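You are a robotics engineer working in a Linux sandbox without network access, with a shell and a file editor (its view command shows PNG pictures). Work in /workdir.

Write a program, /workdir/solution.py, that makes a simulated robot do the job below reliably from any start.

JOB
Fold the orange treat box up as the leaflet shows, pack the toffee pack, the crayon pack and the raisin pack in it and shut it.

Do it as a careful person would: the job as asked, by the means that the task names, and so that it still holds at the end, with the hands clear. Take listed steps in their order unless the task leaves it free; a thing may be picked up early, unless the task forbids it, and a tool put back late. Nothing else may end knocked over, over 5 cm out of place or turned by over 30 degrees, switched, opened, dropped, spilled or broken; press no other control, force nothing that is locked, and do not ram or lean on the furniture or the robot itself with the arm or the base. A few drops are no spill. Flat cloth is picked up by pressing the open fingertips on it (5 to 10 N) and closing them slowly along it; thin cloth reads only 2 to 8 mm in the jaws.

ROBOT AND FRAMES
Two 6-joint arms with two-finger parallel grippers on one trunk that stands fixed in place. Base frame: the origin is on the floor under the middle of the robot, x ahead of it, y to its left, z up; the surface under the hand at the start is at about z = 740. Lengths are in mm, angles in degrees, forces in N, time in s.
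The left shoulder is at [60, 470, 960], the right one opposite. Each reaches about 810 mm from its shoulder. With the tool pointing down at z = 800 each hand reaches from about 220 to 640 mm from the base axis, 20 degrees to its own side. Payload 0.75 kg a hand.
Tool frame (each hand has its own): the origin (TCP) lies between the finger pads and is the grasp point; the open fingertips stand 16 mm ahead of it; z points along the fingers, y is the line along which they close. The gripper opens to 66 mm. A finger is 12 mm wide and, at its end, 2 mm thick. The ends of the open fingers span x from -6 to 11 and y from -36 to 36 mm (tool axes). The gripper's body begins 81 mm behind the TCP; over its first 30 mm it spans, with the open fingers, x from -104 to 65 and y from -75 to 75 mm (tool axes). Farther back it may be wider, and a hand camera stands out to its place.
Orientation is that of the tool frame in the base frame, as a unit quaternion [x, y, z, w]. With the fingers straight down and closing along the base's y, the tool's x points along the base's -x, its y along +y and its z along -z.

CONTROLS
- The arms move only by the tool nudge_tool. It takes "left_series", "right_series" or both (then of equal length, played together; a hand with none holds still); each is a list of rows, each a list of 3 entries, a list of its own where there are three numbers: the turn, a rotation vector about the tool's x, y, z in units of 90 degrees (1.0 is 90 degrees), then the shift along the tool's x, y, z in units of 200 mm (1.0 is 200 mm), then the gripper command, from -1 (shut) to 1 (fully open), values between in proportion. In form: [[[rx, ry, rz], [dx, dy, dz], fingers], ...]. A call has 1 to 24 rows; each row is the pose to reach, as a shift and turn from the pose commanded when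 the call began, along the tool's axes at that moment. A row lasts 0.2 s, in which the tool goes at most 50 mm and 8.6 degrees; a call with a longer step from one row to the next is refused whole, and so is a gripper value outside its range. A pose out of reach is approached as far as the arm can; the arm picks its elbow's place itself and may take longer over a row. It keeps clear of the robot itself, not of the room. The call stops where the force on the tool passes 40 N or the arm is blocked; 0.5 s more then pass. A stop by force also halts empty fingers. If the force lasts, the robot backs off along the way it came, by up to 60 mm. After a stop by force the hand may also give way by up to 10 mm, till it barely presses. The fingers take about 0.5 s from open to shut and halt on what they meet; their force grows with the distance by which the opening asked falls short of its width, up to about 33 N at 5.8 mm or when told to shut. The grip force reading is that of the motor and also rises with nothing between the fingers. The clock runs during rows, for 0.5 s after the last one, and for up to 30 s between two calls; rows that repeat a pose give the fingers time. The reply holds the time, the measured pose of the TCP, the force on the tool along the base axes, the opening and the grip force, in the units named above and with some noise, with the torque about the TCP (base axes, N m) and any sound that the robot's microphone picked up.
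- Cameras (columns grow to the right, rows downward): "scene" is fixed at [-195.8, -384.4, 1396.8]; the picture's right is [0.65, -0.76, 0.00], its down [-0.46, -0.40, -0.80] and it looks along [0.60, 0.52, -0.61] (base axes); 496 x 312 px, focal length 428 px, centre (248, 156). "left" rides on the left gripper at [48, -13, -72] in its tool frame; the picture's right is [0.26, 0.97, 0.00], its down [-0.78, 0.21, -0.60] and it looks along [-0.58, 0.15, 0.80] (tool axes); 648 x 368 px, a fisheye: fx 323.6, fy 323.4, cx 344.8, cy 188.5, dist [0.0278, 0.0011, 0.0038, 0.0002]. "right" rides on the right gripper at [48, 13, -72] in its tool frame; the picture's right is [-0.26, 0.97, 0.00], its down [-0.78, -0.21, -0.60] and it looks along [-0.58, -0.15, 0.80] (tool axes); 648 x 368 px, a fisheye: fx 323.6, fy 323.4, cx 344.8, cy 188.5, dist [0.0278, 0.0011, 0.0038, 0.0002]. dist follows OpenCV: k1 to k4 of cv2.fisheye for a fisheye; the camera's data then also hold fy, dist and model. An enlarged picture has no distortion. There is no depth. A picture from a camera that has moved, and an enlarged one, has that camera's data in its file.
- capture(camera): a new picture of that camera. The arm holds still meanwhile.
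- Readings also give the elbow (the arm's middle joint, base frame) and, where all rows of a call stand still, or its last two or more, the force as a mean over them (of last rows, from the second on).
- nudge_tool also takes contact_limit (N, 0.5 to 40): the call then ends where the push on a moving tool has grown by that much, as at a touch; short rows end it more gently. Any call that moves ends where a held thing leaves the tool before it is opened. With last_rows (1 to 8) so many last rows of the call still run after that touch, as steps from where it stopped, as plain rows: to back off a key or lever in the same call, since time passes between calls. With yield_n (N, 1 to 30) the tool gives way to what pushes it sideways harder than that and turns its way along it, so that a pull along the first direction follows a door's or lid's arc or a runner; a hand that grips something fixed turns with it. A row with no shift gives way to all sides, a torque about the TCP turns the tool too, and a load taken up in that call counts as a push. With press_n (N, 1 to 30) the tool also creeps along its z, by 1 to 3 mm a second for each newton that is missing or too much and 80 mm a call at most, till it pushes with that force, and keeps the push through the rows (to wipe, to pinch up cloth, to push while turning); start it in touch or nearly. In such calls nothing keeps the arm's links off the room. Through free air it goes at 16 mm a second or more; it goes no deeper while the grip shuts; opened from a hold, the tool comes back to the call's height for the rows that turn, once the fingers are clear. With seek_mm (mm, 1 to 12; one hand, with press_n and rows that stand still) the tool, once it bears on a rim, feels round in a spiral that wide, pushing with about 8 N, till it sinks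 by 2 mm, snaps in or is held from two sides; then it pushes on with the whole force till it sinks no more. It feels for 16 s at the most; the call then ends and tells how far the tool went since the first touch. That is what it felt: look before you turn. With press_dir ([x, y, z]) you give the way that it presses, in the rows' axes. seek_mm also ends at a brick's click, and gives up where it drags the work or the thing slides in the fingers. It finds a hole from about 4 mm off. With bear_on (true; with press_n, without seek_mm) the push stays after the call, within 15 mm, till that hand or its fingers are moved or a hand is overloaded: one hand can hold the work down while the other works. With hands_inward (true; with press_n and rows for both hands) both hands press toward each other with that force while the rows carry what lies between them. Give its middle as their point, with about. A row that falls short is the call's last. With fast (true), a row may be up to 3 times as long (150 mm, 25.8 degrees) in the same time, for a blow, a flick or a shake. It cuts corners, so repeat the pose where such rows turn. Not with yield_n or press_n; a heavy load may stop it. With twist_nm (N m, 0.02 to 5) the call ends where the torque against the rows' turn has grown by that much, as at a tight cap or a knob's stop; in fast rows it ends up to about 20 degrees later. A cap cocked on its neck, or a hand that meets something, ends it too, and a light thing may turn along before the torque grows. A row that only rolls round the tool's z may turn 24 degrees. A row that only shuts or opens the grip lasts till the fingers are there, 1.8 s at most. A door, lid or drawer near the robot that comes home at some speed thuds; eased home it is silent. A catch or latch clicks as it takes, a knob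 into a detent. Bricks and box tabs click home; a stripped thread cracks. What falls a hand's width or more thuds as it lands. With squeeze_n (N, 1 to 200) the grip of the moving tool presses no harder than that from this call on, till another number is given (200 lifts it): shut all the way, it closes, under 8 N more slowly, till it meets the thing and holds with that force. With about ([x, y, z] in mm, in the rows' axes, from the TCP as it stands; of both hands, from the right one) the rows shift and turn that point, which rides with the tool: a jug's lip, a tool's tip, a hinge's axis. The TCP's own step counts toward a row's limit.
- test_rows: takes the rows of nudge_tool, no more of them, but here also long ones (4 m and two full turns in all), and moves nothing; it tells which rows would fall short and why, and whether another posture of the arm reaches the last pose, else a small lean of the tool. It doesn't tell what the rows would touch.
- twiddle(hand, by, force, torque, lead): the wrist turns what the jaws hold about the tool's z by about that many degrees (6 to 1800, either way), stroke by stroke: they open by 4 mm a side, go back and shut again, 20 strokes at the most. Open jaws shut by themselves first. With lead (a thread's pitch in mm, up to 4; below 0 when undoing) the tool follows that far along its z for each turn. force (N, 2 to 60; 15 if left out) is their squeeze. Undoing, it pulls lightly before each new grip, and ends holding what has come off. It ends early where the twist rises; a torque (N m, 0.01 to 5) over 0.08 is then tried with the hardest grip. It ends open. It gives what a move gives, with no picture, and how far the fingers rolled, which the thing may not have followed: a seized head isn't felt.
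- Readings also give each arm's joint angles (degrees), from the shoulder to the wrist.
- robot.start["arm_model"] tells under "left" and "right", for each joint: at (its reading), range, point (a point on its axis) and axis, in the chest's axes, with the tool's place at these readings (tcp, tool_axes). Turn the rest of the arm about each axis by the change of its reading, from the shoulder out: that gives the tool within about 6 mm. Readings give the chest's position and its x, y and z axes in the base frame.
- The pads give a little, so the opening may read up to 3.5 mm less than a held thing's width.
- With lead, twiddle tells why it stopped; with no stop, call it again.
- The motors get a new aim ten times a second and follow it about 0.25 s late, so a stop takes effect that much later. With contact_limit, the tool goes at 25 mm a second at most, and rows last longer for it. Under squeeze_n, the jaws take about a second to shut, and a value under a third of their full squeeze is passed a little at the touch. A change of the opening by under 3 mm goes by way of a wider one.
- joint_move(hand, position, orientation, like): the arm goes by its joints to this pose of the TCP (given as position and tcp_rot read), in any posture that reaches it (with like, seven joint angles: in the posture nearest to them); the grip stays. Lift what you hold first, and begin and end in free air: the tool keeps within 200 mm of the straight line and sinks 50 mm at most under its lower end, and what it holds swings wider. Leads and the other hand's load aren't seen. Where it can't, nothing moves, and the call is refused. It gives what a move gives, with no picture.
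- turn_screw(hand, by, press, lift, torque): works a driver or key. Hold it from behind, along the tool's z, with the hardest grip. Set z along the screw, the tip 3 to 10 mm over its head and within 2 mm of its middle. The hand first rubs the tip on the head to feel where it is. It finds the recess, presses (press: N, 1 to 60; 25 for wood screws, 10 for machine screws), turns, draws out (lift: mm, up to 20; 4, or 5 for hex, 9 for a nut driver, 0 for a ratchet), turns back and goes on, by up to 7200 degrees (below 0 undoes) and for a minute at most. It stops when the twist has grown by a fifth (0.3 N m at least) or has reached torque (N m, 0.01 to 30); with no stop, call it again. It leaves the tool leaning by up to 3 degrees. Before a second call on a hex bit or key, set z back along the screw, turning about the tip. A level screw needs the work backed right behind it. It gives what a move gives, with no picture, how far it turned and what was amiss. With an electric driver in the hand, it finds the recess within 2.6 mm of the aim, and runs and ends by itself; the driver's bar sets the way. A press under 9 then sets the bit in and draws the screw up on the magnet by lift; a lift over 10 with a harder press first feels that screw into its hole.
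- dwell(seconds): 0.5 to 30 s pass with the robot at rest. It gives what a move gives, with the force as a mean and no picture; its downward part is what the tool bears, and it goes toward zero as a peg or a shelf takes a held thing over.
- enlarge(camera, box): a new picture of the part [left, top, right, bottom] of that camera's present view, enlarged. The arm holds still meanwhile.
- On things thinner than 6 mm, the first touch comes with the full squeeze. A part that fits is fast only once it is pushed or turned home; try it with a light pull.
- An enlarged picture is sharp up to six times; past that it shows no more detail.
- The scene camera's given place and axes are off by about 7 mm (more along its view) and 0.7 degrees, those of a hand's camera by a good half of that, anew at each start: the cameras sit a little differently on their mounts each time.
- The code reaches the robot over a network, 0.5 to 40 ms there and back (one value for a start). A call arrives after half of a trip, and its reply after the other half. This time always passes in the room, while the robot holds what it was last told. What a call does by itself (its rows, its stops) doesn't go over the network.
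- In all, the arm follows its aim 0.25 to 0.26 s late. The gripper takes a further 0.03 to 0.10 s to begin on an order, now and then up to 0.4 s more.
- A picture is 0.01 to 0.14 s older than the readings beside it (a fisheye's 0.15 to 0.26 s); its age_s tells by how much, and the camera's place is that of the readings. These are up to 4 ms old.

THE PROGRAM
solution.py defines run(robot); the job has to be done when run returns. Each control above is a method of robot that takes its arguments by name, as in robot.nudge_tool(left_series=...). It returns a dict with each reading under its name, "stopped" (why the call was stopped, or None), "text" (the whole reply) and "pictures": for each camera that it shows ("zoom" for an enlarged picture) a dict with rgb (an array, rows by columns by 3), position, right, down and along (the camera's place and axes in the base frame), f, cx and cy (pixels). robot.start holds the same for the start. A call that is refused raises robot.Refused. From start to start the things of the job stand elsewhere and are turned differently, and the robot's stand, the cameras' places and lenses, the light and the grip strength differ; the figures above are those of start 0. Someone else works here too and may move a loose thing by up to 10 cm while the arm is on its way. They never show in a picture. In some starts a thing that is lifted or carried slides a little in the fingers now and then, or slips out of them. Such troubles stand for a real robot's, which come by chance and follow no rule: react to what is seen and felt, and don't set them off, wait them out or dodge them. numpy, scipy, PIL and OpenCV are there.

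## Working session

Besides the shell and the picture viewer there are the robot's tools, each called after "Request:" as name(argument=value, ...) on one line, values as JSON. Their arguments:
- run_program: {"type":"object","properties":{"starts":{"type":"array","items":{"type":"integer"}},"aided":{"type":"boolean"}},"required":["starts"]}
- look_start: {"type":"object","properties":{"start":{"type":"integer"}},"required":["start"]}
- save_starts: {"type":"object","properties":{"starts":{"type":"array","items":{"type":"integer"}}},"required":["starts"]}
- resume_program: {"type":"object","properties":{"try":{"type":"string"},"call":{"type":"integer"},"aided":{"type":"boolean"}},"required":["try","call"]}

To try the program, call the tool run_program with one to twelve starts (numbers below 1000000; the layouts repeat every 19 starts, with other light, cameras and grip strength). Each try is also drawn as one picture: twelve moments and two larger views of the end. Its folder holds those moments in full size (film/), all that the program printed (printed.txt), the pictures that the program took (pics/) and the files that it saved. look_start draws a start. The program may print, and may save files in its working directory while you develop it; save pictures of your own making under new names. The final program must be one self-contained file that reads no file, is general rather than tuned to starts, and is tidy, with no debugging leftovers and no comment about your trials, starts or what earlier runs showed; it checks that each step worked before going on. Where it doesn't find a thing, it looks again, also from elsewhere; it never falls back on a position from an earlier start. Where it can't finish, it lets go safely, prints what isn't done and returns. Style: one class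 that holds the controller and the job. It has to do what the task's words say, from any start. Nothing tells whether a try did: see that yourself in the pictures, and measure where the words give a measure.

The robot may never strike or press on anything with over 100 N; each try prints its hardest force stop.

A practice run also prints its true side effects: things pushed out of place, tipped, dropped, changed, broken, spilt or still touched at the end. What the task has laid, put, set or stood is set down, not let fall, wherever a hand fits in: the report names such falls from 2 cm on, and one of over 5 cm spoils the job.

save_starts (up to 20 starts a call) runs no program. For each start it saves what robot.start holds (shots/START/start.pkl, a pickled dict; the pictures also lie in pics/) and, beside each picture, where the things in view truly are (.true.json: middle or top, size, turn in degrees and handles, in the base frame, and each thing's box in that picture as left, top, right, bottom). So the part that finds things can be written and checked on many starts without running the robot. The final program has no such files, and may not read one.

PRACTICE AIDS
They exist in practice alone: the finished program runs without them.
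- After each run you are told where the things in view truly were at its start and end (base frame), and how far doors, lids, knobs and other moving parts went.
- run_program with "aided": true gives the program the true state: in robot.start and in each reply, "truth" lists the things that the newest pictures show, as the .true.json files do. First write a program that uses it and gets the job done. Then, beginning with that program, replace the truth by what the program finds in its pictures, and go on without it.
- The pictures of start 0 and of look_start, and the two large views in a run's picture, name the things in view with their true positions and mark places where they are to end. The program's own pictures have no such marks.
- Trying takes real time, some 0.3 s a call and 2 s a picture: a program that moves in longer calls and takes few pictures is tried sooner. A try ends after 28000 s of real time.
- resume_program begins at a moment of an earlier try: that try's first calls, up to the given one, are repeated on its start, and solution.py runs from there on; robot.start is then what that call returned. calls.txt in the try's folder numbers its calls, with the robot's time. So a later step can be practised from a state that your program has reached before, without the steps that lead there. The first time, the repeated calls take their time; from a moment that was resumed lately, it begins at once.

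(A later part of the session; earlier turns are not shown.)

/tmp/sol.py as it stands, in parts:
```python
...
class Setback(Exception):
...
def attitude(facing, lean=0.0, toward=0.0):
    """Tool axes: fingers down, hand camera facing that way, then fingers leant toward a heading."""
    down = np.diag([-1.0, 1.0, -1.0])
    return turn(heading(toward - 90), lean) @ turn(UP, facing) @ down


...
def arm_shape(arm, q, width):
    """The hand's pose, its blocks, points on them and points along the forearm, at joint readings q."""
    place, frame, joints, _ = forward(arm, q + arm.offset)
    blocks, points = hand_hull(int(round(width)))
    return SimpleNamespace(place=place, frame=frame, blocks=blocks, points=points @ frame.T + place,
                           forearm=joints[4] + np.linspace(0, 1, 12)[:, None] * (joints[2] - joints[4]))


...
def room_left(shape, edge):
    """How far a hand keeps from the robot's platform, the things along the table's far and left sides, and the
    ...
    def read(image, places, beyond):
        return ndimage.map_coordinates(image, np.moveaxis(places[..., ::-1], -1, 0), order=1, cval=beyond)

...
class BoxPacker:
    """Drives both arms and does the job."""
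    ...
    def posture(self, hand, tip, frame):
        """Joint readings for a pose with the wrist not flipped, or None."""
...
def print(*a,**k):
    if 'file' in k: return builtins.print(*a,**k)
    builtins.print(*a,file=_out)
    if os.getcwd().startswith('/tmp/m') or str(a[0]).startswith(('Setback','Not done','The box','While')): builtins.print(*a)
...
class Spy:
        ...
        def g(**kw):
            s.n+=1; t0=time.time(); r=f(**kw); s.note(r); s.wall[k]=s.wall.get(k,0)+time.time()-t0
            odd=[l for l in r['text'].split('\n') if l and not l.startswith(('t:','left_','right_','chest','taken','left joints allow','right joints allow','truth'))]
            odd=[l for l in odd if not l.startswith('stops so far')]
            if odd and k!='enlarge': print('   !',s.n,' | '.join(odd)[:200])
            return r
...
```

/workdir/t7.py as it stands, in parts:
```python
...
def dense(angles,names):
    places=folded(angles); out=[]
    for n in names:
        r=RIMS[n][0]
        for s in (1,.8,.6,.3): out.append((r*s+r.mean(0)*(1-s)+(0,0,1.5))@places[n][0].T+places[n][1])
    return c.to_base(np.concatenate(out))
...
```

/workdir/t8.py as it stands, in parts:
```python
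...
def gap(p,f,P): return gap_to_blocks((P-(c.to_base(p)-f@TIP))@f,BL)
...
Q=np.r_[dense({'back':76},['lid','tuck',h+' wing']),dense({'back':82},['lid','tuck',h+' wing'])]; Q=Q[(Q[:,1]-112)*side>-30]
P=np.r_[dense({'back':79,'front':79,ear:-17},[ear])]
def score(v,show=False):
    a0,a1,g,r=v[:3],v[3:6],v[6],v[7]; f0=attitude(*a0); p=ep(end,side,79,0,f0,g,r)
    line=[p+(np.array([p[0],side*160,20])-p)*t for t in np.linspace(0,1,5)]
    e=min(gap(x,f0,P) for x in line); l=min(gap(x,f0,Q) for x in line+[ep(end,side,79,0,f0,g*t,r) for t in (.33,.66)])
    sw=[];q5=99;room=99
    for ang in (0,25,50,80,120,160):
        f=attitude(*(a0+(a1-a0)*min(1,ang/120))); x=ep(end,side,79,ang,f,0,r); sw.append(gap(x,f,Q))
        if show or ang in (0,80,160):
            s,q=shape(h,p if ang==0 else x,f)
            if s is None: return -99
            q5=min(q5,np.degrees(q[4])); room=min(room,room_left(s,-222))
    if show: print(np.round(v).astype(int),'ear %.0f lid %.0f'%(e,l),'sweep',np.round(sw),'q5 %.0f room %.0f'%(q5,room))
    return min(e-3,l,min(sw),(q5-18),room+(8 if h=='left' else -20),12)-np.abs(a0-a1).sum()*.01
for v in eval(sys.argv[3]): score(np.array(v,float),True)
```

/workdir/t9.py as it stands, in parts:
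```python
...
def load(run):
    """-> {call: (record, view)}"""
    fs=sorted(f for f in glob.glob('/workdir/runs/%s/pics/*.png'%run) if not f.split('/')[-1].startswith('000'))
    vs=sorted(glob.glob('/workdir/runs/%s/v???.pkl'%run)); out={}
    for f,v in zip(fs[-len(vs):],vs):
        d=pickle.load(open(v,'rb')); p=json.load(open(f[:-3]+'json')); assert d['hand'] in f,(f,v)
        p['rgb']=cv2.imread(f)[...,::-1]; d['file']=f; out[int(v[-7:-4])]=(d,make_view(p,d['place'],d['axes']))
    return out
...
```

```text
truly, parts that move: orange treat box back wall turns from 90 (shut) to 0 (open) degrees: -0 at the start, -0.1 to 92.7 on the way, 84.9 at the end; orange treat box lid turns from 90 (shut) to 0 (open) degrees: -0 at the start, -0.1 to 4.6 on the way, 0.2 at the end; orange treat box left back ear turns from 90 (shut) to 0 (open) degrees: 0 at the start, -39.4 to 151.6 on the way, 77.7 at the end; orange treat box left lid wing turns from 90 (shut) to 0 (open) degrees: 0 at the start, -11 to 0.1 on the way, -4.3 at the end; orange treat box right back ear turns from 90 (shut) to 0 (open) degrees: 0 at the start, -26.3 to 153.9 on the way, 89.4 at the end; orange treat box right lid wing turns from 90 (shut) to 0 (open) degrees: 0 at the start, 0 to 4.5 on the way, 1.2 at the end; orange treat box tuck flap turns from 90 (shut) to 0 (open) degrees: -0 at the start, -0 to -0 on the way, -0 at the end; orange treat box left outer wall turns from 90 (shut) to 0 (open) degrees: -0 at the start, -1.2 to 15.9 on the way, 9.8 at the end
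Setback while folding the side walls: the left side flap does not come up.
Setback while folding the side walls: the box is not to be made out.
Not done: folding the side walls, packing, folding the wings, folding the tuck flap, shutting the lid.

start 12: the program ran to its end; ended at 658 s after 344 calls; force stops 1, the hardest at 41 N; side effects: none; picture: runs/089_start12/film.png
truly, at the start (base frame, mm): orange treat box middle [370.0, 160.0, 741.0], turned -121.0 degrees; toffee pack middle [265.0, -41.0, 749.0], turned -109.0 degrees; orange treat box inside top [374.0, 158.0, 743.0], turned -121.0 degrees; crayon pack middle [376.0, -33.0, 748.0], turned -120.0 degrees; raisin pack middle [449.0, -144.0, 749.0], turned -105.0 degrees; orange treat box left wall top middle [440.0, 276.0, 741.0], turned to -0.0 degrees (shut 90.0, open 0.0); orange treat box left outer wall middle [426.0, 252.0, 741.0], turned to -0.0 degrees (shut 90.0, open 0.0); orange treat box left inner wall middle [454.0, 299.0, 741.0], turned to 0.0 degrees (shut 90.0, open 0.0); orange treat box left front ear middle [359.0, 286.0, 741.0], turned to -0.0 degrees (shut 90.0, open 0.0); ball of twine middle [572.0, 298.0, 776.0], turned -93.0 degrees; orange treat box left back ear middle [487.0, 209.0, 741.0], turned to 0.0 degrees (shut 90.0, open 0.0); mug middle [597.0, -330.0, 927.0], turned -160.0 degrees; tipped twine middle [420.0, 416.0, 742.0]; orange treat box right lid wing middle [454.0, 5.0, 741.0], turned to 0.0 degrees (shut 90.0, open 0.0); handle tip middle [309.0, 392.0, 746.0], turned 0.0 degrees; orange treat box front wall middle [305.0, 199.0, 741.0], turned to 0.0 degrees (shut 90.0, open 0.0)
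truly, at the end (base frame, mm): orange treat box middle [360.0, 111.0, 741.0], turned -94.0 degrees; toffee pack middle [384.0, -171.0, 749.0], turned -90.0 degrees; orange treat box inside top [364.0, 111.0, 743.0], turned -94.0 degrees; crayon pack middle [474.0, -143.0, 748.0], turned -90.0 degrees; raisin pack middle [305.0, -174.0, 749.0], turned -89.0 degrees; orange treat box left lid wing middle [428.0, 196.0, 841.0], turned to 0.1 degrees (shut 90.0, open 0.0); orange treat box tuck flap middle [429.0, 106.0, 910.0], turned to -0.0 degrees (shut 90.0, open 0.0); orange treat box left front ear middle [333.0, 198.0, 767.0], turned to 76.3 degrees (shut 90.0, open 0.0); orange treat box left inner wall middle [371.0, 274.0, 743.0], turned to 0.6 degrees (shut 90.0, open 0.0); orange treat box left wall top middle [369.0, 247.0, 742.0], turned to 0.9 degrees (shut 90.0, open 0.0); orange treat box left back ear middle [398.0, 192.0, 767.0], turned to 80.2 degrees (shut 90.0, open 0.0); orange treat box left outer wall middle [367.0, 219.0, 742.0], turned to 0.8 degrees (shut 90.0, open 0.0); orange treat box lid middle [422.0, 107.0, 840.0], turned to 0.7 degrees (shut 90.0, open 0.0); tipped twine middle [420.0, 416.0, 742.0]; mug middle [597.0, -330.0, 927.0], turned -160.0 degrees; orange treat box right lid wing middle [416.0, 18.0, 841.0], turned to 1.4 degrees (shut 90.0, open 0.0)
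truly, parts that move: orange treat box left wall top turns from 90 (shut) to 0 (open) degrees: -0 at the start, -0.6 to 1 on the way, 0.9 at the end; orange treat box left outer wall turns from 90 (shut) to 0 (open) degrees: -0 at the start, -0.1 to 2.4 on the way, 0.8 at the end; orange treat box left inner wall turns from 90 (shut) to 0 (open) degrees: 0 at the start, 0 to 0.7 on the way, 0.6 at the end; orange treat box left front ear turns from 90 (shut) to 0 (open) degrees: -0 at the start, -37.4 to 160 on the way, 76.3 at the end; orange treat box left back ear turns from 90 (shut) to 0 (open) degrees: 0 at the start, -40.1 to 156.8 on the way, 80.2 at the end; orange treat box right lid wing turns from 90 (shut) to 0 (open) degrees: 0 at the start, 0 to 4.9 on the way, 1.4 at the end; orange treat box front wall turns from 90 (shut) to 0 (open) degrees: 0 at the start, 0 to 146.4 on the way, 83 at the end; orange treat box back wall turns from 90 (shut) to 0 (open) degrees: -0 at the start, -0.1 to 87.2 on the way, 83.7 at the end
Setback while folding the side walls: the right wall's tab does not click.
Setback while folding the side walls: a move was cut short: stopped in row 1 (right hand): the force on the tool passed its limit at 41 N (the readings are from after the stop); the commanded pose is now the measured one.
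Not done: folding the side walls, packing, folding the wings, folding the tuck flap, shutting the lid.

start 18: the program ran to its end; ended at 991 s after 528 calls; force stops 0; side effects: none; picture: runs/089_start18/film.png
truly, at the start (base frame, mm): orange treat box middle [406.0, 111.0, 741.0], turned -64.0 degrees; toffee pack middle [359.0, -102.0, 749.0], turned -63.0 degrees; orange treat box inside top [410.0, 113.0, 743.0], turned -64.0 degrees; crayon pack middle [472.0, -165.0, 748.0], turned -81.0 degrees; raisin pack middle [488.0, -102.0, 749.0], turned -63.0 degrees; orange treat box left front ear middle [295.0, 171.0, 741.0], turned to -0.0 degrees (shut 90.0, open 0.0); orange treat box front wall middle [338.0, 79.0, 741.0], turned to 0.0 degrees (shut 90.0, open 0.0); orange treat box left outer wall middle [360.0, 209.0, 741.0], turned to -0.0 degrees (shut 90.0, open 0.0); orange treat box left wall top middle [348.0, 234.0, 741.0], turned to -0.0 degrees (shut 90.0, open 0.0); orange treat box right front ear middle [383.0, -13.0, 741.0], turned to -0.0 degrees (shut 90.0, open 0.0); orange treat box left inner wall middle [336.0, 258.0, 741.0], turned to 0.0 degrees (shut 90.0, open 0.0); orange treat box right inner wall middle [477.0, -36.0, 741.0], turned to 0.0 degrees (shut 90.0, open 0.0); mug middle [647.0, -330.0, 927.0], turned -160.0 degrees; orange treat box left back ear middle [430.0, 236.0, 741.0], turned to 0.0 degrees (shut 90.0, open 0.0); orange treat box right wall top middle [465.0, -11.0, 741.0], turned to -0.0 degrees (shut 90.0, open 0.0); orange treat box back wall middle [475.0, 144.0, 741.0], turned to -0.0 degrees (shut 90.0, open 0.0)
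truly, at the end (base frame, mm): orange treat box inside top [386.0, 65.0, 743.0], turned -89.0 degrees; orange treat box left wall top middle [380.0, 145.0, 791.0], turned to 85.1 degrees (shut 90.0, open 0.0); orange treat box left front ear middle [348.0, 145.0, 767.0], turned to 89.4 degrees (shut 90.0, open 0.0); orange treat box left outer wall middle [380.0, 149.0, 766.0], turned to 89.4 degrees (shut 90.0, open 0.0); orange treat box left inner wall middle [380.0, 142.0, 767.0], turned to 94.0 degrees (shut 90.0, open 0.0); orange treat box left lid wing middle [382.0, 138.0, 771.0], turned to 88.7 degrees (shut 90.0, open 0.0); tipped twine middle [470.0, 416.0, 742.0]; orange treat box right wall top middle [383.0, -15.0, 791.0], turned to 85.7 degrees (shut 90.0, open 0.0); orange treat box right front ear middle [351.0, -16.0, 767.0], turned to 89.4 degrees (shut 90.0, open 0.0); orange treat box right outer wall middle [383.0, -18.0, 766.0], turned to 89.4 degrees (shut 90.0, open 0.0); orange treat box right inner wall middle [383.0, -11.0, 767.0], turned to 93.5 degrees (shut 90.0, open 0.0); orange treat box lid middle [384.0, 65.0, 788.0], turned to 92.9 degrees (shut 90.0, open 0.0); orange treat box right lid wing middle [385.0, -7.0, 771.0], turned to 88.7 degrees (shut 90.0, open 0.0); orange treat box front wall middle [327.0, 64.0, 766.0], turned to 83.2 degrees (shut 90.0, open 0.0); orange treat box tuck flap middle [334.0, 64.0, 765.0], turned to 86.1 degrees (shut 90.0, open 0.0); orange treat box back wall middle [433.0, 66.0, 766.0], turned to 89.7 degrees (shut 90.0, open 0.0)
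truly, parts that move: orange treat box left front ear turns from 90 (shut) to 0 (open) degrees: -0 at the start, -37 to 170.9 on the way, 89.4 at the end; orange treat box front wall turns from 90 (shut) to 0 (open) degrees: 0 at the start, 0 to 146.5 on the way, 83.2 at the end; orange treat box left outer wall turns from 90 (shut) to 0 (open) degrees: -0 at the start, -0.1 to 90.5 on the way, 89.4 at the end; orange treat box left wall top turns from 90 (shut) to 0 (open) degrees: -0 at the start, -0.6 to 94.7 on the way, 85.1 at the end; orange treat box right front ear turns from 90 (shut) to 0 (open) degrees: -0 at the start, -28.3 to 165.6 on the way, 89.4 at the end; orange treat box left inner wall turns from 90 (shut) to 0 (open) degrees: 0 at the start, 0 to 109.7 on the way, 94 at the end; orange treat box right inner wall turns from 90 (shut) to 0 (open) degrees: 0 at the start, 0 to 110.6 on the way, 93.5 at the end; orange treat box left back ear turns from 90 (shut) to 0 (open) degrees: 0 at the start, -40 to 155.3 on the way, 89.4 at the end
The box is folded, packed and shut.
```

```bash
cd /workdir; for n in 0 1 2 3 4 6 7 9 10 11 12 18; do echo "$n: $(grep MARK runs/089_start$n/out.txt | tail -1 | cut -c1-120)"; done; grep '!' runs/089_start0/out.txt runs/089_start3/out.txt | cut -c1-260
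```

```text
0: MARK lay_out call 34 t 71.0 wall 159 {'nud': 101, 'cap': 54} 05:40:00
1: MARK fold_sides call 219 t 430.5 wall 784 {'nud': 658, 'cap': 72, 'dwe': 39} 05:52:15
2: MARK fold_sides call 233 t 475.7 wall 931 {'nud': 785, 'cap': 87, 'dwe': 43} 05:52:59
3: MARK lay_out call 34 t 72.2 wall 160 {'nud': 101, 'cap': 55} 05:41:02
4: MARK fold_sides call 258 t 511.0 wall 973 {'nud': 827, 'cap': 85, 'dwe': 46} 05:53:41
6: MARK fold_sides call 213 t 425.7 wall 858 {'nud': 712, 'cap': 83, 'dwe': 48} 05:51:46
7: MARK raise_walls call 126 t 205.3 wall 352 {'nud': 277, 'cap': 67} 05:45:03
9: MARK fold_sides call 222 t 422.2 wall 793 {'nud': 661, 'cap': 77, 'dwe': 43} 05:51:32
10: MARK fold_sides call 222 t 429.1 wall 775 {'nud': 650, 'cap': 69, 'dwe': 44} 05:52:11
11: MARK fold_sides call 215 t 430.3 wall 806 {'nud': 668, 'cap': 80, 'dwe': 45} 05:51:44
12: MARK fold_sides call 246 t 465.2 wall 844 {'nud': 712, 'cap': 76, 'dwe': 43} 05:53:24
18: MARK shut call 476 t 898.8 wall 1695 {'nud': 1489, 'cap': 120, 'dwe': 61} 06:06:34
runs/089_start0/out.txt:   ! 41 right hand out of reach, approached as far as the arm can: row 1 (row 1: the arm would meet the robot's body; short by 9.0 mm and 0.0 degrees)
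runs/089_start0/out.txt:   ! 52 right hand out of reach, approached as far as the arm can: row 1 (row 1: the arm would meet the robot's body; short by 11.0 mm and 1.0 degrees)
runs/089_start3/out.txt:   ! 45 right hand out of reach, approached as far as the arm can: row 3 (row 3: the arm would meet the robot's body; short by 6.0 mm and 0.0 degrees)
runs/089_start3/out.txt:   ! 60 right hand out of reach, approached as far as the arm can: row 3 (row 3: the arm would meet the robot's body; short by 7.0 mm and 0.0 degrees)
```

```bash
cd /workdir && for n in 0 3; do grep -A2 '  cal' runs/089_start$n/out.txt | cut -c1-150; W=120 ./lg 089_start$n 'take_pack|travel' | tail -12 | head -7 | cut -c1-100; done; grep -rhE "robot's body" runs/0[0-8]*/printed.txt runs/08*/out.txt 2>/dev/null| cut -c1-200 | head
```

```text
  cal [395.4 147.4  27.8] miss [1.1 1.  2.3 1.9 0.9 2.7 0.8 0.9 2.1 0.8 1.5 2.3 2.1 2.6] good [260, 112, 273, 312, 164, 174, 184, 126, 263, 213, 224, 
    left [-0.5 -0.3 -0.2  2.8  1.3  0.6 -1.2  0.4  5.7  0.   0.2  0.3] fingers [-1.3  0.2  6.1] 272
    right [ 0.1  0.1 -0.2 -2.7  4.5  2.  -1.3 -2.   8.8 -0.   0.1 -0.2] fingers [-2.1 -1.8  9.3] 273
36 travel R[-211 -162 209] e[-0 0 -0] F[4 4 -1] w66 box[6 2 1] 0 
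38 travel R[-262 -185 139] e[2 3 4] F[2 3 -1] w66 box[6 2 1] 0 
40 travel R[-247 -194 50] e[0 4 1] F[0 0 0] w54 box[6 2 1] 0 
41 take_pack R[-248 -195 40] e[0 0 0] F[-1 0 0] w54 box[6 2 1] 0 
43 travel R[-227 -308 206] e[-2 -0 -3] F[-3 -2 -1] w66 box[6 2 1] 0 
44 travel L[15 129 195] e[0 -1 5] F[3 -3 0] w66 box[6 2 1] 0 
46 travel L[24 168 210] e[-0 -3 0] F[-2 1 -1] w66 box[6 3 1] 1 
  cal [330.5  83.1  24.6] miss [0.8 1.3 1.4 1.5 1.2 1.7 0.9 1.1 1.2 1.6 0.8 0.9 2.1 1.3] good [268, 126, 229, 222, 156, 161, 218, 155, 230, 173, 208, 
    left [-0.1  0.1 -0.5  2.8 -3.5 -0.2  0.1  4.1  0.9 -0.1  0.1  0. ] fingers [-0.1  4.1  1.3] 272
    right [-0.2  0.1 -0.1 -3.6  0.6 -3.5 -3.9 -3.5  1.3  0.1  0.  -0.2] fingers [-4.6 -3.3  1.6] 279
40 travel R[-162 -206 49] e[4 -3 0] F[1 1 2] w54 box[-6 11 1] 1 
41 take_pack R[-162 -205 30] e[4 -2 -0] F[0 0 2] w54 box[-6 11 1] 1 
45 take_pack R[-167 -203 21] e[0 0 0] F[0 0 1] w54 box[-6 11 1] 1 
47 travel R[-125 -286 204] e[-4 1 -5] F[-2 -3 0] w65 box[-6 11 1] 1 
48 travel L[14 130 188] e[-0 0 -1] F[3 -2 0] w65 box[-6 11 1] 1 
50 travel L[101 202 209] e[-1 0 -0] F[-3 2 0] w65 box[-6 12 1] 2 
51 travel R[-121 -140 204] e[-6 2 -5] F[-3 -5 -2] w65 box[-6 12 1] 2 
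   ! 1 left hand out of reach, approached as far as the arm can: row 15 (row 15: the arm would meet the robot's body; short by 4.0 mm and 2.0 degrees)
probe from [267.9 142.1 793. ] to [148.  145.  801.8] left hand would fall short: row 17, 18, 19, 20, 21, 22, 23, 24 (row 17: the arm would meet the robot's body; short by 4.0 mm and 0.0 degrees; no c
probe from [122.4 133.5 906.3] to [119.7 140.2 782. ] left hand would fall short: row 15, 16, 17, 18, 19, 20, 21, 22, 23, 24 (row 15: the arm would meet the robot's body; short by 4.0 mm and 0.0 degre
   ! 55 right hand out of reach, approached as far as the arm can: row 1 (row 1: the arm would meet the robot's body; short by 10.0 mm and 0.0 degrees)
   ! 55 left hand out of reach, approached as far as the arm can: row 4 (row 4: the arm would meet the robot's body; short by 6.0 mm and 0.0 degrees)
   ! 79 left hand out of reach, approached as far as the arm can: row 4 (row 4: the arm would meet the robot's body; short by 2.0 mm and 5.0 degrees)
   ! 335 right hand out of reach, approached as far as the arm can: row 2 (row 2: the arm would meet the robot's body; short by 3.0 mm and 1.0 degrees)
   ! 305 left hand out of reach, approached as far as the arm can: row 8 (row 8: the arm would meet the robot's body; short by 7.0 mm and 2.0 degrees)
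   ! 347 right hand out of reach, approached as far as the arm can: row 2 (row 2: the arm would meet the robot's body; short by 5.0 mm and 0.0 degrees)
   ! 229 left hand out of reach, approached as far as the arm can: row 2 (row 2: the arm would meet the robot's body; short by 10.0 mm and 0.0 degrees)
```

```bash
cd /workdir && cat > ev <<'E'
#!/bin/bash
# ev RUN CALL [before] [after]: compact log around a call
R=/workdir/runs/$1; awk -v c=$2 -v a=${3:-4} -v b=${4:-2} '$1>=c-a && $1<=c+b' $R/log.txt | grep -v settle | sed -E 's/^([0-9]+) t[0-9]+ ([a-z_]+):([0-9]+)[<a-z_]*/\1 \2/; s/\.[0-9]([] ])/\1/g; s/\.([] ])/\1/g; s/ t0 / /; s/ [lr][fb]e=(7[0-9]|8[0-9]|90)//g; s/ \]/]/g; s/-0([] ])/0\1/g' | cut -c1-${W:-170}
E
chmod +x ev; for n in 1 2 4 6 7 9 10 11 12; do echo "== $n"; grep -E '^   !|^Setback' runs/089_start$n/out.txt | cut -c1-75 | sed 's/Setback while//'; done
```

```text
== 1
   ! 265 heard: click
   ! 297 heard: thud | stopped in row 2 (right hand): the force on the tool
 folding the side walls: a move was cut short: stopped in row 
 folding the side walls: the left hand cannot reach [339. 126.
== 2
   ! 195 stopped in row 20 (left hand): the force on the tool passed its li
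 folding in the ears: a move was cut short: stopped in row 20 
 folding the side walls: the right side flap does not come up.
   ! 345 heard: click | stopped in row 2 (right hand): the force on the too
 folding the side walls: a move was cut short: stopped in row 
== 4
   ! 219 stopped in row 20 (left hand): the force on the tool passed its li
 folding in the ears: a move was cut short: stopped in row 20 
   ! 324 stopped in row 1 (right hand): the force on the tool passed its li
 folding the side walls: a move was cut short: stopped in row 
 folding the side walls: the right wall's tab does not click.
== 6
   ! 259 heard: click
   ! 292 stopped in row 2 (left hand): the force on the tool passed its lim
 folding the side walls: a move was cut short: stopped in row 
 folding the side walls: the left hand cannot reach [337. 143.
== 7
   ! 62 stopped in row 3 (right hand): the held thing left the tool; the co
 laying it out: the toffee pack is not in the fingers.
   ! 199 stopped in row 9 (left hand): the force on the tool passed its lim
 raising the front and back walls: a move was cut short: stopp
   ! 219 stopped in row 12 (left hand): the force on the tool passed its li
 raising the front and back walls: a move was cut short: stopp
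== 9
   ! 272 stopped in row 2 (right hand): the force on the tool passed its li
 folding the side walls: a move was cut short: stopped in row 
 folding the side walls: the right wall's tab does not click.
   ! 349 stopped in row 9 (right hand): the force on the tool passed its li
== 10
   ! 268 heard: click
   ! 300 stopped in row 9 (right hand): the force on the tool passed its li
 folding the side walls: a move was cut short: stopped in row 
 folding the side walls: the left hand cannot reach [322. 203.
== 11
   ! 261 heard: click
 folding the side walls: the left side flap does not come up.
   ! 368 heard: thud, thud
 folding the side walls: the box is not to be made out.
== 12
 folding the side walls: the right wall's tab does not click.
   ! 336 stopped in row 1 (right hand): the force on the tool passed its li
 folding the side walls: a move was cut short: stopped in row 
```

```bash
cd /workdir && cat > t10.py <<'E'
exec(open('t9.py').read().split("if __name__")[0])
def state(run,name):
    c=BoxPacker.__new__(BoxPacker); c.__dict__.update(pickle.load(open('/workdir/runs/%s/%s.pkl'%(run,name),'rb'))); return c
def plat(arm,q,w):
    s=arm_shape(arm,q-arm.offset,w); g=np.maximum(s.points[:,0]-160,s.points[:,2]-830); k=g.argmin()
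    return g[k], ((s.points[k]-s.place)@s.frame).round()
if __name__=='__main__':
  for run,pl,yaw,zs in (('089_start0',(273,-141),34,(50,40,30,9)),('089_start3',(262,-168),33,(49,30,21,9))):
    c=state(run,'lay_out'); a=c.arms['right']
    for z in zs:
        q=c.posture('right',np.r_[pl,740+z],attitude(yaw,28,yaw)); print(run,z,plat(a,q,54),room_left(arm_shape(a,q,54),-220).round())
E
python3 t10.py; grep -h 'pack toffee' runs/089_start[03]/out.txt | head -5
```

```text
089_start0 50 (np.float64(16.388516359571724), array([ 63.,  24., -68.])) 19.0
089_start0 40 (np.float64(11.459274271557206), array([ 63.,  24., -80.])) 17.0
089_start0 30 (np.float64(9.652918326670033), array([ 63.,  24., -92.])) 14.0
089_start0 9 (np.float64(5.205558834282101), array([ 63.,  24., -92.])) 13.0
089_start3 49 (np.float64(7.241074058354684), array([ 63.,  24., -68.])) 12.0
089_start3 30 (np.float64(1.8685585573849437), array([ 63.,  24., -80.])) 7.0
089_start3 21 (np.float64(0.4710105844961845), array([ 63.,  24., -92.])) 2.0
089_start3 9 (np.float64(-2.3353584118149797), array([ 63.,  24., -92.])) 2.0
  pack toffee [ 268.3 -143.4   33.8] g143 0.95 h18
  pack toffee [ 269.  -144.7   33.5] g91 0.70 h18
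  pack toffee [ 268.  -143.1   34. ] g143 0.95 h18
  pack toffee [ 268.9 -144.3   33.4] g117 0.91 h18
  pack toffee [ 262.8 -170.9   33. ] g114 0.89 h18
```

```bash
cd /workdir && echo 7; ./ev 089_start7 199 14 0 | cut -c1-130; grep -E 'look (1[4-9]|20)' runs/089_start7/out.txt; echo 2; ./ev 089_start2 195 6 0 | cut -c1-130;  echo 4; ./ev 089_start4 219 2 0 | cut -c1-130
```

```text
7
185 crank_wall L[39 93 22] e[9 1 4] F[6 -3 4] w5 box[-5 -2 1] -1 lbe=-39 rbe=-10 lw=-6
187 crank_wall L[50 96 21] e[1 -4 3] F[4 -2 0] w1 box[-5 -2 1] -1 lbe=12 rbe=-11 lw=-4 B=81
188 let_go L[50 96 21] e[0 0 0] F[-2 3 -2] w1 box[-5 -2 2] -1 lbe=13 rbe=-11 lw=-4 B=80
189 let_go L[50 97 21] e[0 1 0] F[-3 0 1] w29 box[-5 -2 2] -1 rbe=-11 lw=-4 B=80
190 let_go L[70 127 129] e[1 2 -1] F[0 0 -2] w29 box[-5 -2 2] -1 rbe=-11 lw=-4 B=80
192 travel L[16 130 191] e[1 0 1] F[1 0 -2] w65 box[-5 -2 2] -1 rbe=-11 lw=-4 B=80
194 travel L[-75 132 66] e[0 0 1] F[1 -1 2] w19 box[-5 -2 2] 0 rbe=-11 lfe=43 B=80
195 crank_wall L[-77 141 31] e[0 1 1] F[-2 0 2] w19 box[-5 -2 2] 0 rbe=-11 lfe=43 B=80
199 crank_wall L[-76 118 27] e[0 0 0] F[0 0 -1] w19 box[-2 -5 1] 1 lfe=44 rbe=-11
  look 160 g214 0.98 at[358.4 106.3 -1.2] z-0 err[4.4 1.3 0.8] lbe=21~2 lfe=1~6(20)
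  look 174 g203 0.98 at[358.2 106.2 -1.3] z-0 err[4.2 2.2 0.7] lfe=42~2(43)
  look 193 g163 0.88 at[358.2 106.1 -1.6] z0 err[5.2 2.1 0.4] B=81~1(80) lbe=3~2
  look 205 g189 0.96 at[360. 102.9 -0.7] z0 err[4. 1.9 0.3] lo=12~7(0) rbe=-13~1
2
189 travel R[97 -160 55] e[0 0 -4] F[-2 -1 1] w0 box[0 1 2] 0 rbe=-8 lw=-10 F=83
190 fold_ear R[96 -141 17] e[-1 3 -2] F[-2 -3 2] w0 box[0 1 2] 0 rbe=-8 lw=-10
194 fold_ear R[98 -114 16] e[0 0 0] F[-3 -2 1] w0 box[0 1 2] 0 rbe=-8 lw=-10
195 fold_ear R[56 -73 31] e[0 0 0] F[3 -2 0] w0 box[9 6 6] 5 t3 lo=3 rbe=93 rw=4
4
218 fold_ear R[96 -114 14] e[-1 0 -1] F[-3 -4 1] w0 box[-3 -1 2] 0 rbe=-7
219 fold_ear R[55 -73 31] e[0 0 0] F[3 0 -1] w0 box[6 4 6] 4 t3 lo=3 rbe=99 rw=4
```

```bash
cd /workdir && for n in 1 2 4 6 9 10 11 12 18; do echo "$n $(grep -E 'fold_ear:.* R\[' runs/089_start$n/log.txt | grep -E "fold_ear:$(grep -n 'range(0, 161, 10)' solution.py | cut -d: -f1)" | tail -1 | sed -E 's/fold_ear[^ ]* //; s/\.[0-9]([] ])/\1/g; s/ l[fb]e=[0-9]+//g' | cut -c1-130)"; done; grep -h "fold_ear:$(grep -n 'range(0, 161, 10)' solution.py | cut -d: -f1).* L\[" runs/089_start{1,2,4}/log.txt | sed -E 's/fold_ear[^ ]* //; s/\.[0-9]([] ])/\1/g' | cut -c1-110;  grep -h 'hold_flap' runs/089_start2/log.txt | tail -4 | cut -c1-120; grep -B1 -A3 '^19[45] ' runs/089_start2/calls.txt | head; ls runs/089_start2/film | head -20
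```

```text
1 215 t423 R[39 -53. 14] e[3 -3 -1] F[-4 -3 1] w0 box[1. 3. 1.] 2 t0 rbe=146 rfe=81 B=80 rw=4
2 229 t468 R[34. -49 19] e[-0 0 3] F[-4 -3 2] w0 box[0. -1. 3.] 0 t0 rbe=158 B=78 rfe=84
4 254 t503 R[35 -52 17] e[1 -3 1] F[-3 -4 2] w0 box[-2. -1. 2.] 0 t0 rbe=159 B=77 rfe=84
6 209 t418 R[38 -52 15] e[2 -3. -0] F[-3 -3 3] w0 box[-2. 2. 2.] 1 t0 rbe=162 B=79 rfe=82
9 218 t414 R[39 -47 20] e[2 1 4. ] F[-4 -4 5] w0 box[1. 5. 1.] 3 t0 rbe=148 rfe=82 B=70 rw=99
10 218 t421 R[30 -47 10] e[-5 2. -5] F[-5 -4 2] w0 box[4. -1. 3.] 1 t0 rbe=154 B=84 rfe=86
11 211 t422 R[32 -51 13. ] e[-3 -2 -3. ] F[-4 -3 2] w0 box[-4. 1. 2.] 0 t0 rbe=154 B=82 rfe=85
12 242 t457 R[35 -50 14] e[-0 -1 -1] F[-4 -3 2] w0 box[1. 3. 2.] 1 t0 rbe=161 B=81 rfe=81
18 216 t421 R[34 -51 14] e[-1 -2 -1] F[-4 -3 3] w0 box[-3. -1. 1.] -0 t0 rbe=155 B=81 rfe=86
171 t331 L[-31 50 18] e[4 1. 2] F[4 -1 -3] w0 box[-6. 2. 2.] 1 t0 lfe=153 rbe=-9 F=80 rfe=-13 B=81
180 t347 L[37 51 15] e[1 2 -0] F[-3 3 2] w0 box[-7. 2. 2.] 1 t0 lbe=162 rbe=-9 B=78 rfe=-13 lfe=79 lw=-6
153 t308 L[-35. 48 18] e[0 -0 2] F[4 -2 -3] w0 box[2. 1. 2.] -0 t0 lfe=162 rbe=-8 F=81 rfe=-13 B=84
162 t324 L[30 52. 12] e[-4 2 -3] F[-3 2 2] w0 box[1. 2. 1.] 1 t0 lbe=154 rbe=-8 lfe=84 B=80 rfe=-13 lw=-10
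174 t335 L[-36. 50 15] e[-0 1 -0] F[3 -1 -3] w0 box[-3. -2. 2.] -0 t0 lfe=161 rbe=-7 F=80 rfe=-12 B=81
183 t352 L[36 49 15] e[0 0 -0] F[-3 2 1] w0 box[-3. -2. 1.] -0 t0 lbe=159 rbe=-7 lfe=83 B=78 rfe=-12
308 t640 settle:791<hold_flap L[1.9 111.1 10.4] e[1.9 -0.9 -0.6] F[4 0 -3] w0.0 box[2. -0. 1.] -0 t0 lfe=82 lbe=79 lw=-1
309 t641 settle:791<hold_flap L[1.1 111. 11.2] e[1.1 -1. 0.2] F[3 -1 -4] w0.0 box[2. -0. 1.] -0 t0 lfe=82 lbe=79 lw=-11 
310 t642 settle:791<hold_flap L[0.9 111.1 11.4] e[0.9 -0.9 0.4] F[2 0 -2] w0.0 box[2. -0. 1.] -0 t0 lfe=82 lbe=79 lw=-11
311 t643 hold_flap:1029<fold_sides L[0.8 110. 4.5] e[0.9 -2. 0.5] F[-3 2 4] w0.0 box[2. -0. 1.] -0 t0 lfe=82 lbe=79 lw=-
193 390.1 s nudge_tool
194 391.2 s nudge_tool
195 395.7 s nudge_tool
196 397.7 s nudge_tool
197 400.0 s nudge_tool
198 401.6 s nudge_tool
00_0s.png
01_29s.png
02_69s.png
03_95s.png
04_120s.png
05_170s.png
06_225s.png
07_311s.png
08_396s.png
09_494s.png
10_683s.png
11_721s.png
```

```bash
cd /workdir && python3 - <<'E'
s=open('t8.py').read()
s=s.replace("P=np.r_[dense({'back':79","Q2=np.r_[Q,dense({'back':93,'lid':3},['lid','tuck',h+' wing']),dense({'back':88},['lid','tuck',h+' wing'])]; Q2=Q2[(Q2[:,1]-112)*side>-30]\nP=np.r_[dense({'back':79")
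s=s.replace("sw.append(gap(x,f,Q))","sw.append(gap(x,f,Q2))").replace("if show or ang in (0,80,160):","if True:").replace("(q5-18)","(q5-10)").replace(",12)-np.abs",",14)-np.abs")
s=s[:s.index("for v in eval")]+'''
for v in eval(sys.argv[3]):
    v=np.array(v,float); best=score(v,True); rg=np.random.default_rng(1)
    for k in range(int(sys.argv[4])):
        u=v+rg.normal(size=8)*[12,4,12,12,4,12,4,1.5]*rg.choice([.3,1,2])*(rg.random(8)<.5); u[7]=np.clip(u[7],31,38); u[6]=np.clip(u[6],28,42); u[[1,4]]=np.clip(u[[1,4]],5,46)
        s=score(u)
        if s>best: best,v=s,u
    if int(sys.argv[4]): score(v,True)
'''
open('t8.py','w').write(s)
E
(timeout 400 python3 t8.py right back "[(-10,44,80,-10,44,80,38,35),(-21,28,32,-21,28,32,26,33)]" 1200 > /tmp/a & timeout 400 python3 t8.py right back "[(-1,43,85,-39,28,-3,38,38),(0,40,120,-30,25,20,36,36)]" 1200 >/tmp/b; wait); cat /tmp/a /tmp/b; python3 t8.py left back "[(175,45,-64,175,45,-64,38,35),(167,46,-80,167,46,-35,38,35)]" 0
```

```text
[-10  44  80 -10  44  80  38  35] ear 15 lid 9 sweep [  8.  10.   6.  -0.  -2. -12.] q5 21 room 32
[-4 46 69 -5 46 69 31 36] ear 6 lid 10 sweep [10. 13. 15. 20. 15.  1.] q5 11 room 31
[-21  28  32 -21  28  32  26  33] ear -2 lid -13 sweep [-13.  -7.   2.  12.   4.  -8.] q5 29 room 93
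[ 45  31  60 -23  38  16  41  38] ear 8 lid 5 sweep [ 5. 15. 19. 24. 23.  5.] q5 15 room 62
[ -1  43  85 -39  28  -3  38  38] ear 17 lid 11 sweep [11.  5. 12. 22.  6. -5.] q5 9 room 33
[-41  35  79 -43  36  -3  30  38] ear 5 lid 8 sweep [ 5.  2.  2. 15. 19.  3.] q5 12 room 49
[  0  40 120 -30  25  20  36  36] ear 21 lid 8 sweep [ 0. -1. -5.  6.  3. -8.] q5 20 room 20
[-47  46 110 -56  46   8  35  37] ear 14 lid 20 sweep [20. 24. 15. 17. 30. 14.] q5 14 room 27
[175  45 -64 175  45 -64  38  35] ear 5 lid 3 sweep [  6.  20.  27.  15.  -4. -12.] q5 28 room 26
[167  46 -80 167  46 -35  38  35] ear 9 lid 12 sweep [12. 24. 26. 19. 20.  4.] q5 27 room 8
```

```bash
cd /workdir && wc -l src/*.py && cat src/a_head.py
```

```text
  181 src/a_head.py
   64 src/b_box.py
  272 src/c_see.py
  138 src/d_poses.py
  257 src/m_ctrl.py
  107 src/n_look.py
  656 src/p_job.py
    4 src/z_run.py
 1679 total
"""Folds the roll-end treat box, packs three small packs into it and shuts it."""
import re
from functools import lru_cache
from itertools import product
from types import SimpleNamespace

import cv2
import numpy as np
from scipy import ndimage
from scipy.optimize import least_squares
from scipy.spatial.distance import cdist
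from scipy.spatial.transform import Rotation

HANDS = ("left", "right")
SIDE = {"left": 1, "right": -1}
OTHER = {"left": "right", "right": "left"}
TABLE = 740.0
TIP = np.array([3.5, 0.0, 16.0])
FULL = 66.0
JOINTS = [0, 1, 3, 4, 5, 6]
JOINT_LOW = np.radians([-170, -100, 10, -172, -100, -173])
JOINT_HIGH = np.radians([170, 68, 174, 172, 122, 173])
# How far each joint trails its command after turning backward (row 0) and forward (row 1).
JOINT_LAG = np.radians([[0.16, 1.4, 0.6, 0.1, 0.25, 0.15], [-0.15, -0.6, -0.35, -0.25, -0.25, -0.1]])
LAG_SPREAD = np.radians([0.2, 0.7, 0.5, 0.4, 0.3, 0.2])
JOINT_STIFFNESS = np.array([40.0, 230.0, 190.0, 9.0, 33.0, 9.0])
SOFT_JOINTS = np.array([1.0, 0.0, 0.0, 1.0, 1.0, 1.0])
# The hand behind its fingers, as (lowest corner, highest corner) in tool axes.
HAND_BLOCKS = np.array([
    [[-20, -75, -100], [22, 75, -73]], [[-40, -25, -135], [12, 25, -98]], [[-113, -22, -138], [-38, 22, -92]],
    [[20, -24, -92], [63, 24, -68]], [[-42, -42, -225], [42, 42, -135]]], float)
# An open finger near its end, as two cross sections (z, x from, x to, y from, y to) in tool axes.
FINGER = np.array([[16, -1.7, 8.2, 33, 35.2], [-4, -10.1, 11.7, 35.5, 45.4]])
X, Y, UP = np.eye(3)


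class Setback(Exception):
    """A step of the job did not work out."""


def unit(v):
    v = np.asarray(v, float)
    return v / np.linalg.norm(v, axis=-1, keepdims=True)


def rot(v):
    """Rotation matrix of a rotation vector in radians."""
    angle = np.sqrt(v[0] ** 2 + v[1] ** 2 + v[2] ** 2)
    if angle < 1e-12:
        return np.eye(3)
    x, y, z = np.asarray(v) / angle
    k = np.array([[0, -z, y], [z, 0, -x], [-y, x, 0]])
    return np.eye(3) + np.sin(angle) * k + (1 - np.cos(angle)) * k @ k


def rotvec(matrix):
    return Rotation.from_matrix(matrix).as_rotvec()


def turn(axis, degrees):
    return rot(unit(axis) * np.radians(degrees))


def heading(degrees):
    return np.array([np.cos(np.radians(degrees)), np.sin(np.radians(degrees)), 0.0])


def attitude(facing, lean=0.0, toward=0.0):
    """Tool axes: fingers down, hand camera facing that way, then fingers leant toward a heading."""
    down = np.diag([-1.0, 1.0, -1.0])
    return turn(heading(toward - 90), lean) @ turn(UP, facing) @ down


def make_arm(start, hand):
    model, chest = start["arm_model"][hand], np.array(start["chest position"])
    rest = np.radians(model["at"])[JOINTS]
    picture, tool = start["pictures"][hand], Rotation.from_quat(start[hand + "_tcp_rot"]).as_matrix()
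    lens_axes = tool.T @ np.array([picture["right"], picture["down"], picture["along"]]).T
    return SimpleNamespace(
        rest=rest, points=np.array(model["point"])[JOINTS] + chest, axes=unit(np.array(model["axis"])[JOINTS]),
        tcp=np.array(model["tcp"]) + chest, frame=Rotation.from_matrix(np.array(model["tool_axes"]).T).as_matrix(),
        lens=tool.T @ (np.array(picture["position"]) - start[hand + "_position"]),
        lens_axes=Rotation.from_matrix(lens_axes).as_matrix(),
        offset=np.zeros(6), mount=np.zeros(6), lag=JOINT_LAG.copy(),
        sent=rest.copy(), goal=rest.copy(), read=rest.copy(), width=FULL, push=np.zeros(3),
        lead=np.zeros(6), extra=np.zeros(6))


def forward(arm, q):
    """Pose of the TCP at joint angles q, with the joints' points and axes."""
    frame, shift, points, axes = np.eye(3), np.zeros(3), [], []
    for axis, point, angle in zip(arm.axes, arm.points, q - arm.rest):
        points.append(frame @ point + shift)
        axes.append(frame @ axis)
        step = rot(axis * angle)
        shift = shift + frame @ (point - step @ point)
        frame = frame @ step
    return frame @ arm.tcp + shift, frame @ arm.frame, np.array(points), np.array(axes)


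def inverse(arm, place, frame, q):
    """Joint angles near q for a pose of the TCP, or None."""
    q = q.copy()
    for _ in range(40):
        p, r, points, axes = forward(arm, q)
        miss = np.r_[place - p, rotvec(frame @ r.T)]
        if np.abs(miss[:3]).max() < 0.01 and np.abs(miss[3:]).max() < 1e-4:
            return q
        step = np.linalg.lstsq(np.vstack([np.cross(axes, p - points).T, axes.T]), miss, rcond=None)[0]
        q += step * min(1.0, 0.3 / np.abs(step).max())
    return None


def camera_pose(arm, q, mount):
    """Place and axes of a hand's camera at true joint angles q, with its mount off by (mm, degrees)."""
    place, frame = forward(arm, q)[:2]
    return place + frame @ (arm.lens + mount[:3]), frame @ rot(np.radians(mount[3:])) @ arm.lens_axes


def deflection(arm, q, force):
    """How far the joints must be commanded beyond q for the fingertips to push with a force."""
    place, frame, points, axes = forward(arm, q + arm.offset)
    return np.cross(axes, place + frame @ TIP - points) @ force / 1000 / JOINT_STIFFNESS


def hand_blocks(width):
    """The hand with its fingers at an opening, as blocks in tool axes."""
    slices = [(-5, 11, 0, 7, 4, 16), (-11, 14, 1, 13, -12, 4), (-18, 18, 2, 19, -28, -12), (-27, 28, 4, 27, -73, -28)]
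    fingers = [[[x0, min(ys), z0], [x1, max(ys), z1]] for x0, x1, y0, y1, z0, z1 in slices for side in (-1, 1)
               for ys in [(side * (width / 2 + y0), side * (width / 2 + y1))]]
    return np.r_[HAND_BLOCKS, fingers]


def block_points(blocks, spacing=14.0):
    """Points along the edges of blocks."""
    points = []
    for low, high in blocks:
        grid = np.stack(np.meshgrid(*(np.linspace(a, b, 2 + int((b - a) / spacing)) for a, b in zip(low, high))), -1)
        points.append(grid[((grid == low) | (grid == high)).sum(-1) >= 2])
    return np.concatenate(points)


@lru_cache(maxsize=None)
def hand_hull(width):
    blocks = hand_blocks(width)
    return blocks, block_points(blocks)


def gap_to_blocks(points, blocks):
    beyond = np.maximum(blocks[:, 0] - points[:, None], points[:, None] - blocks[:, 1])
    return (np.linalg.norm(beyond.clip(0), axis=-1) + beyond.max(-1).clip(None, 0)).min()


def arm_shape(arm, q, width):
    """The hand's pose, its blocks, points on them and points along the forearm, at joint readings q."""
    place, frame, joints, _ = forward(arm, q + arm.offset)
    blocks, points = hand_hull(int(round(width)))
    return SimpleNamespace(place=place, frame=frame, blocks=blocks, points=points @ frame.T + place,
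                           forearm=joints[4] + np.linspace(0, 1, 12)[:, None] * (joints[2] - joints[4]))


def gap_to_hand(shape, points):
    return gap_to_blocks((points - shape.place) @ shape.frame, shape.blocks)


def arm_gap(one, other):
    """The least distance between two hands and forearms."""
    return min(min(gap_to_hand(a, b.points), gap_to_hand(a, b.forearm) - 35) for a, b in ((one, other), (other, one)))


def room_left(shape, edge):
    """How far a hand keeps from the robot's platform, the things along the table's far and left sides, and the
    cabinet beyond its right edge."""
    def outside(points):
        x, y, z = points.T
        corners = ((x - 160, z - 830), (440 - y, z - 885), (0.9 * (600 - x) + 0.4 * (z - TABLE),),
                   (438 - x, y - edge + 20, z - 880), (530 - x, y - edge + 45, z - 980))
        ball = np.linalg.norm(np.clip((570 - x, 295 - y, z - 776), 0, None), axis=0).min() - 37
        return min(ball, *(np.max(beyond, 0).min() for beyond in corners))
    return min(outside(shape.points), outside(shape.forearm) - 35)
```

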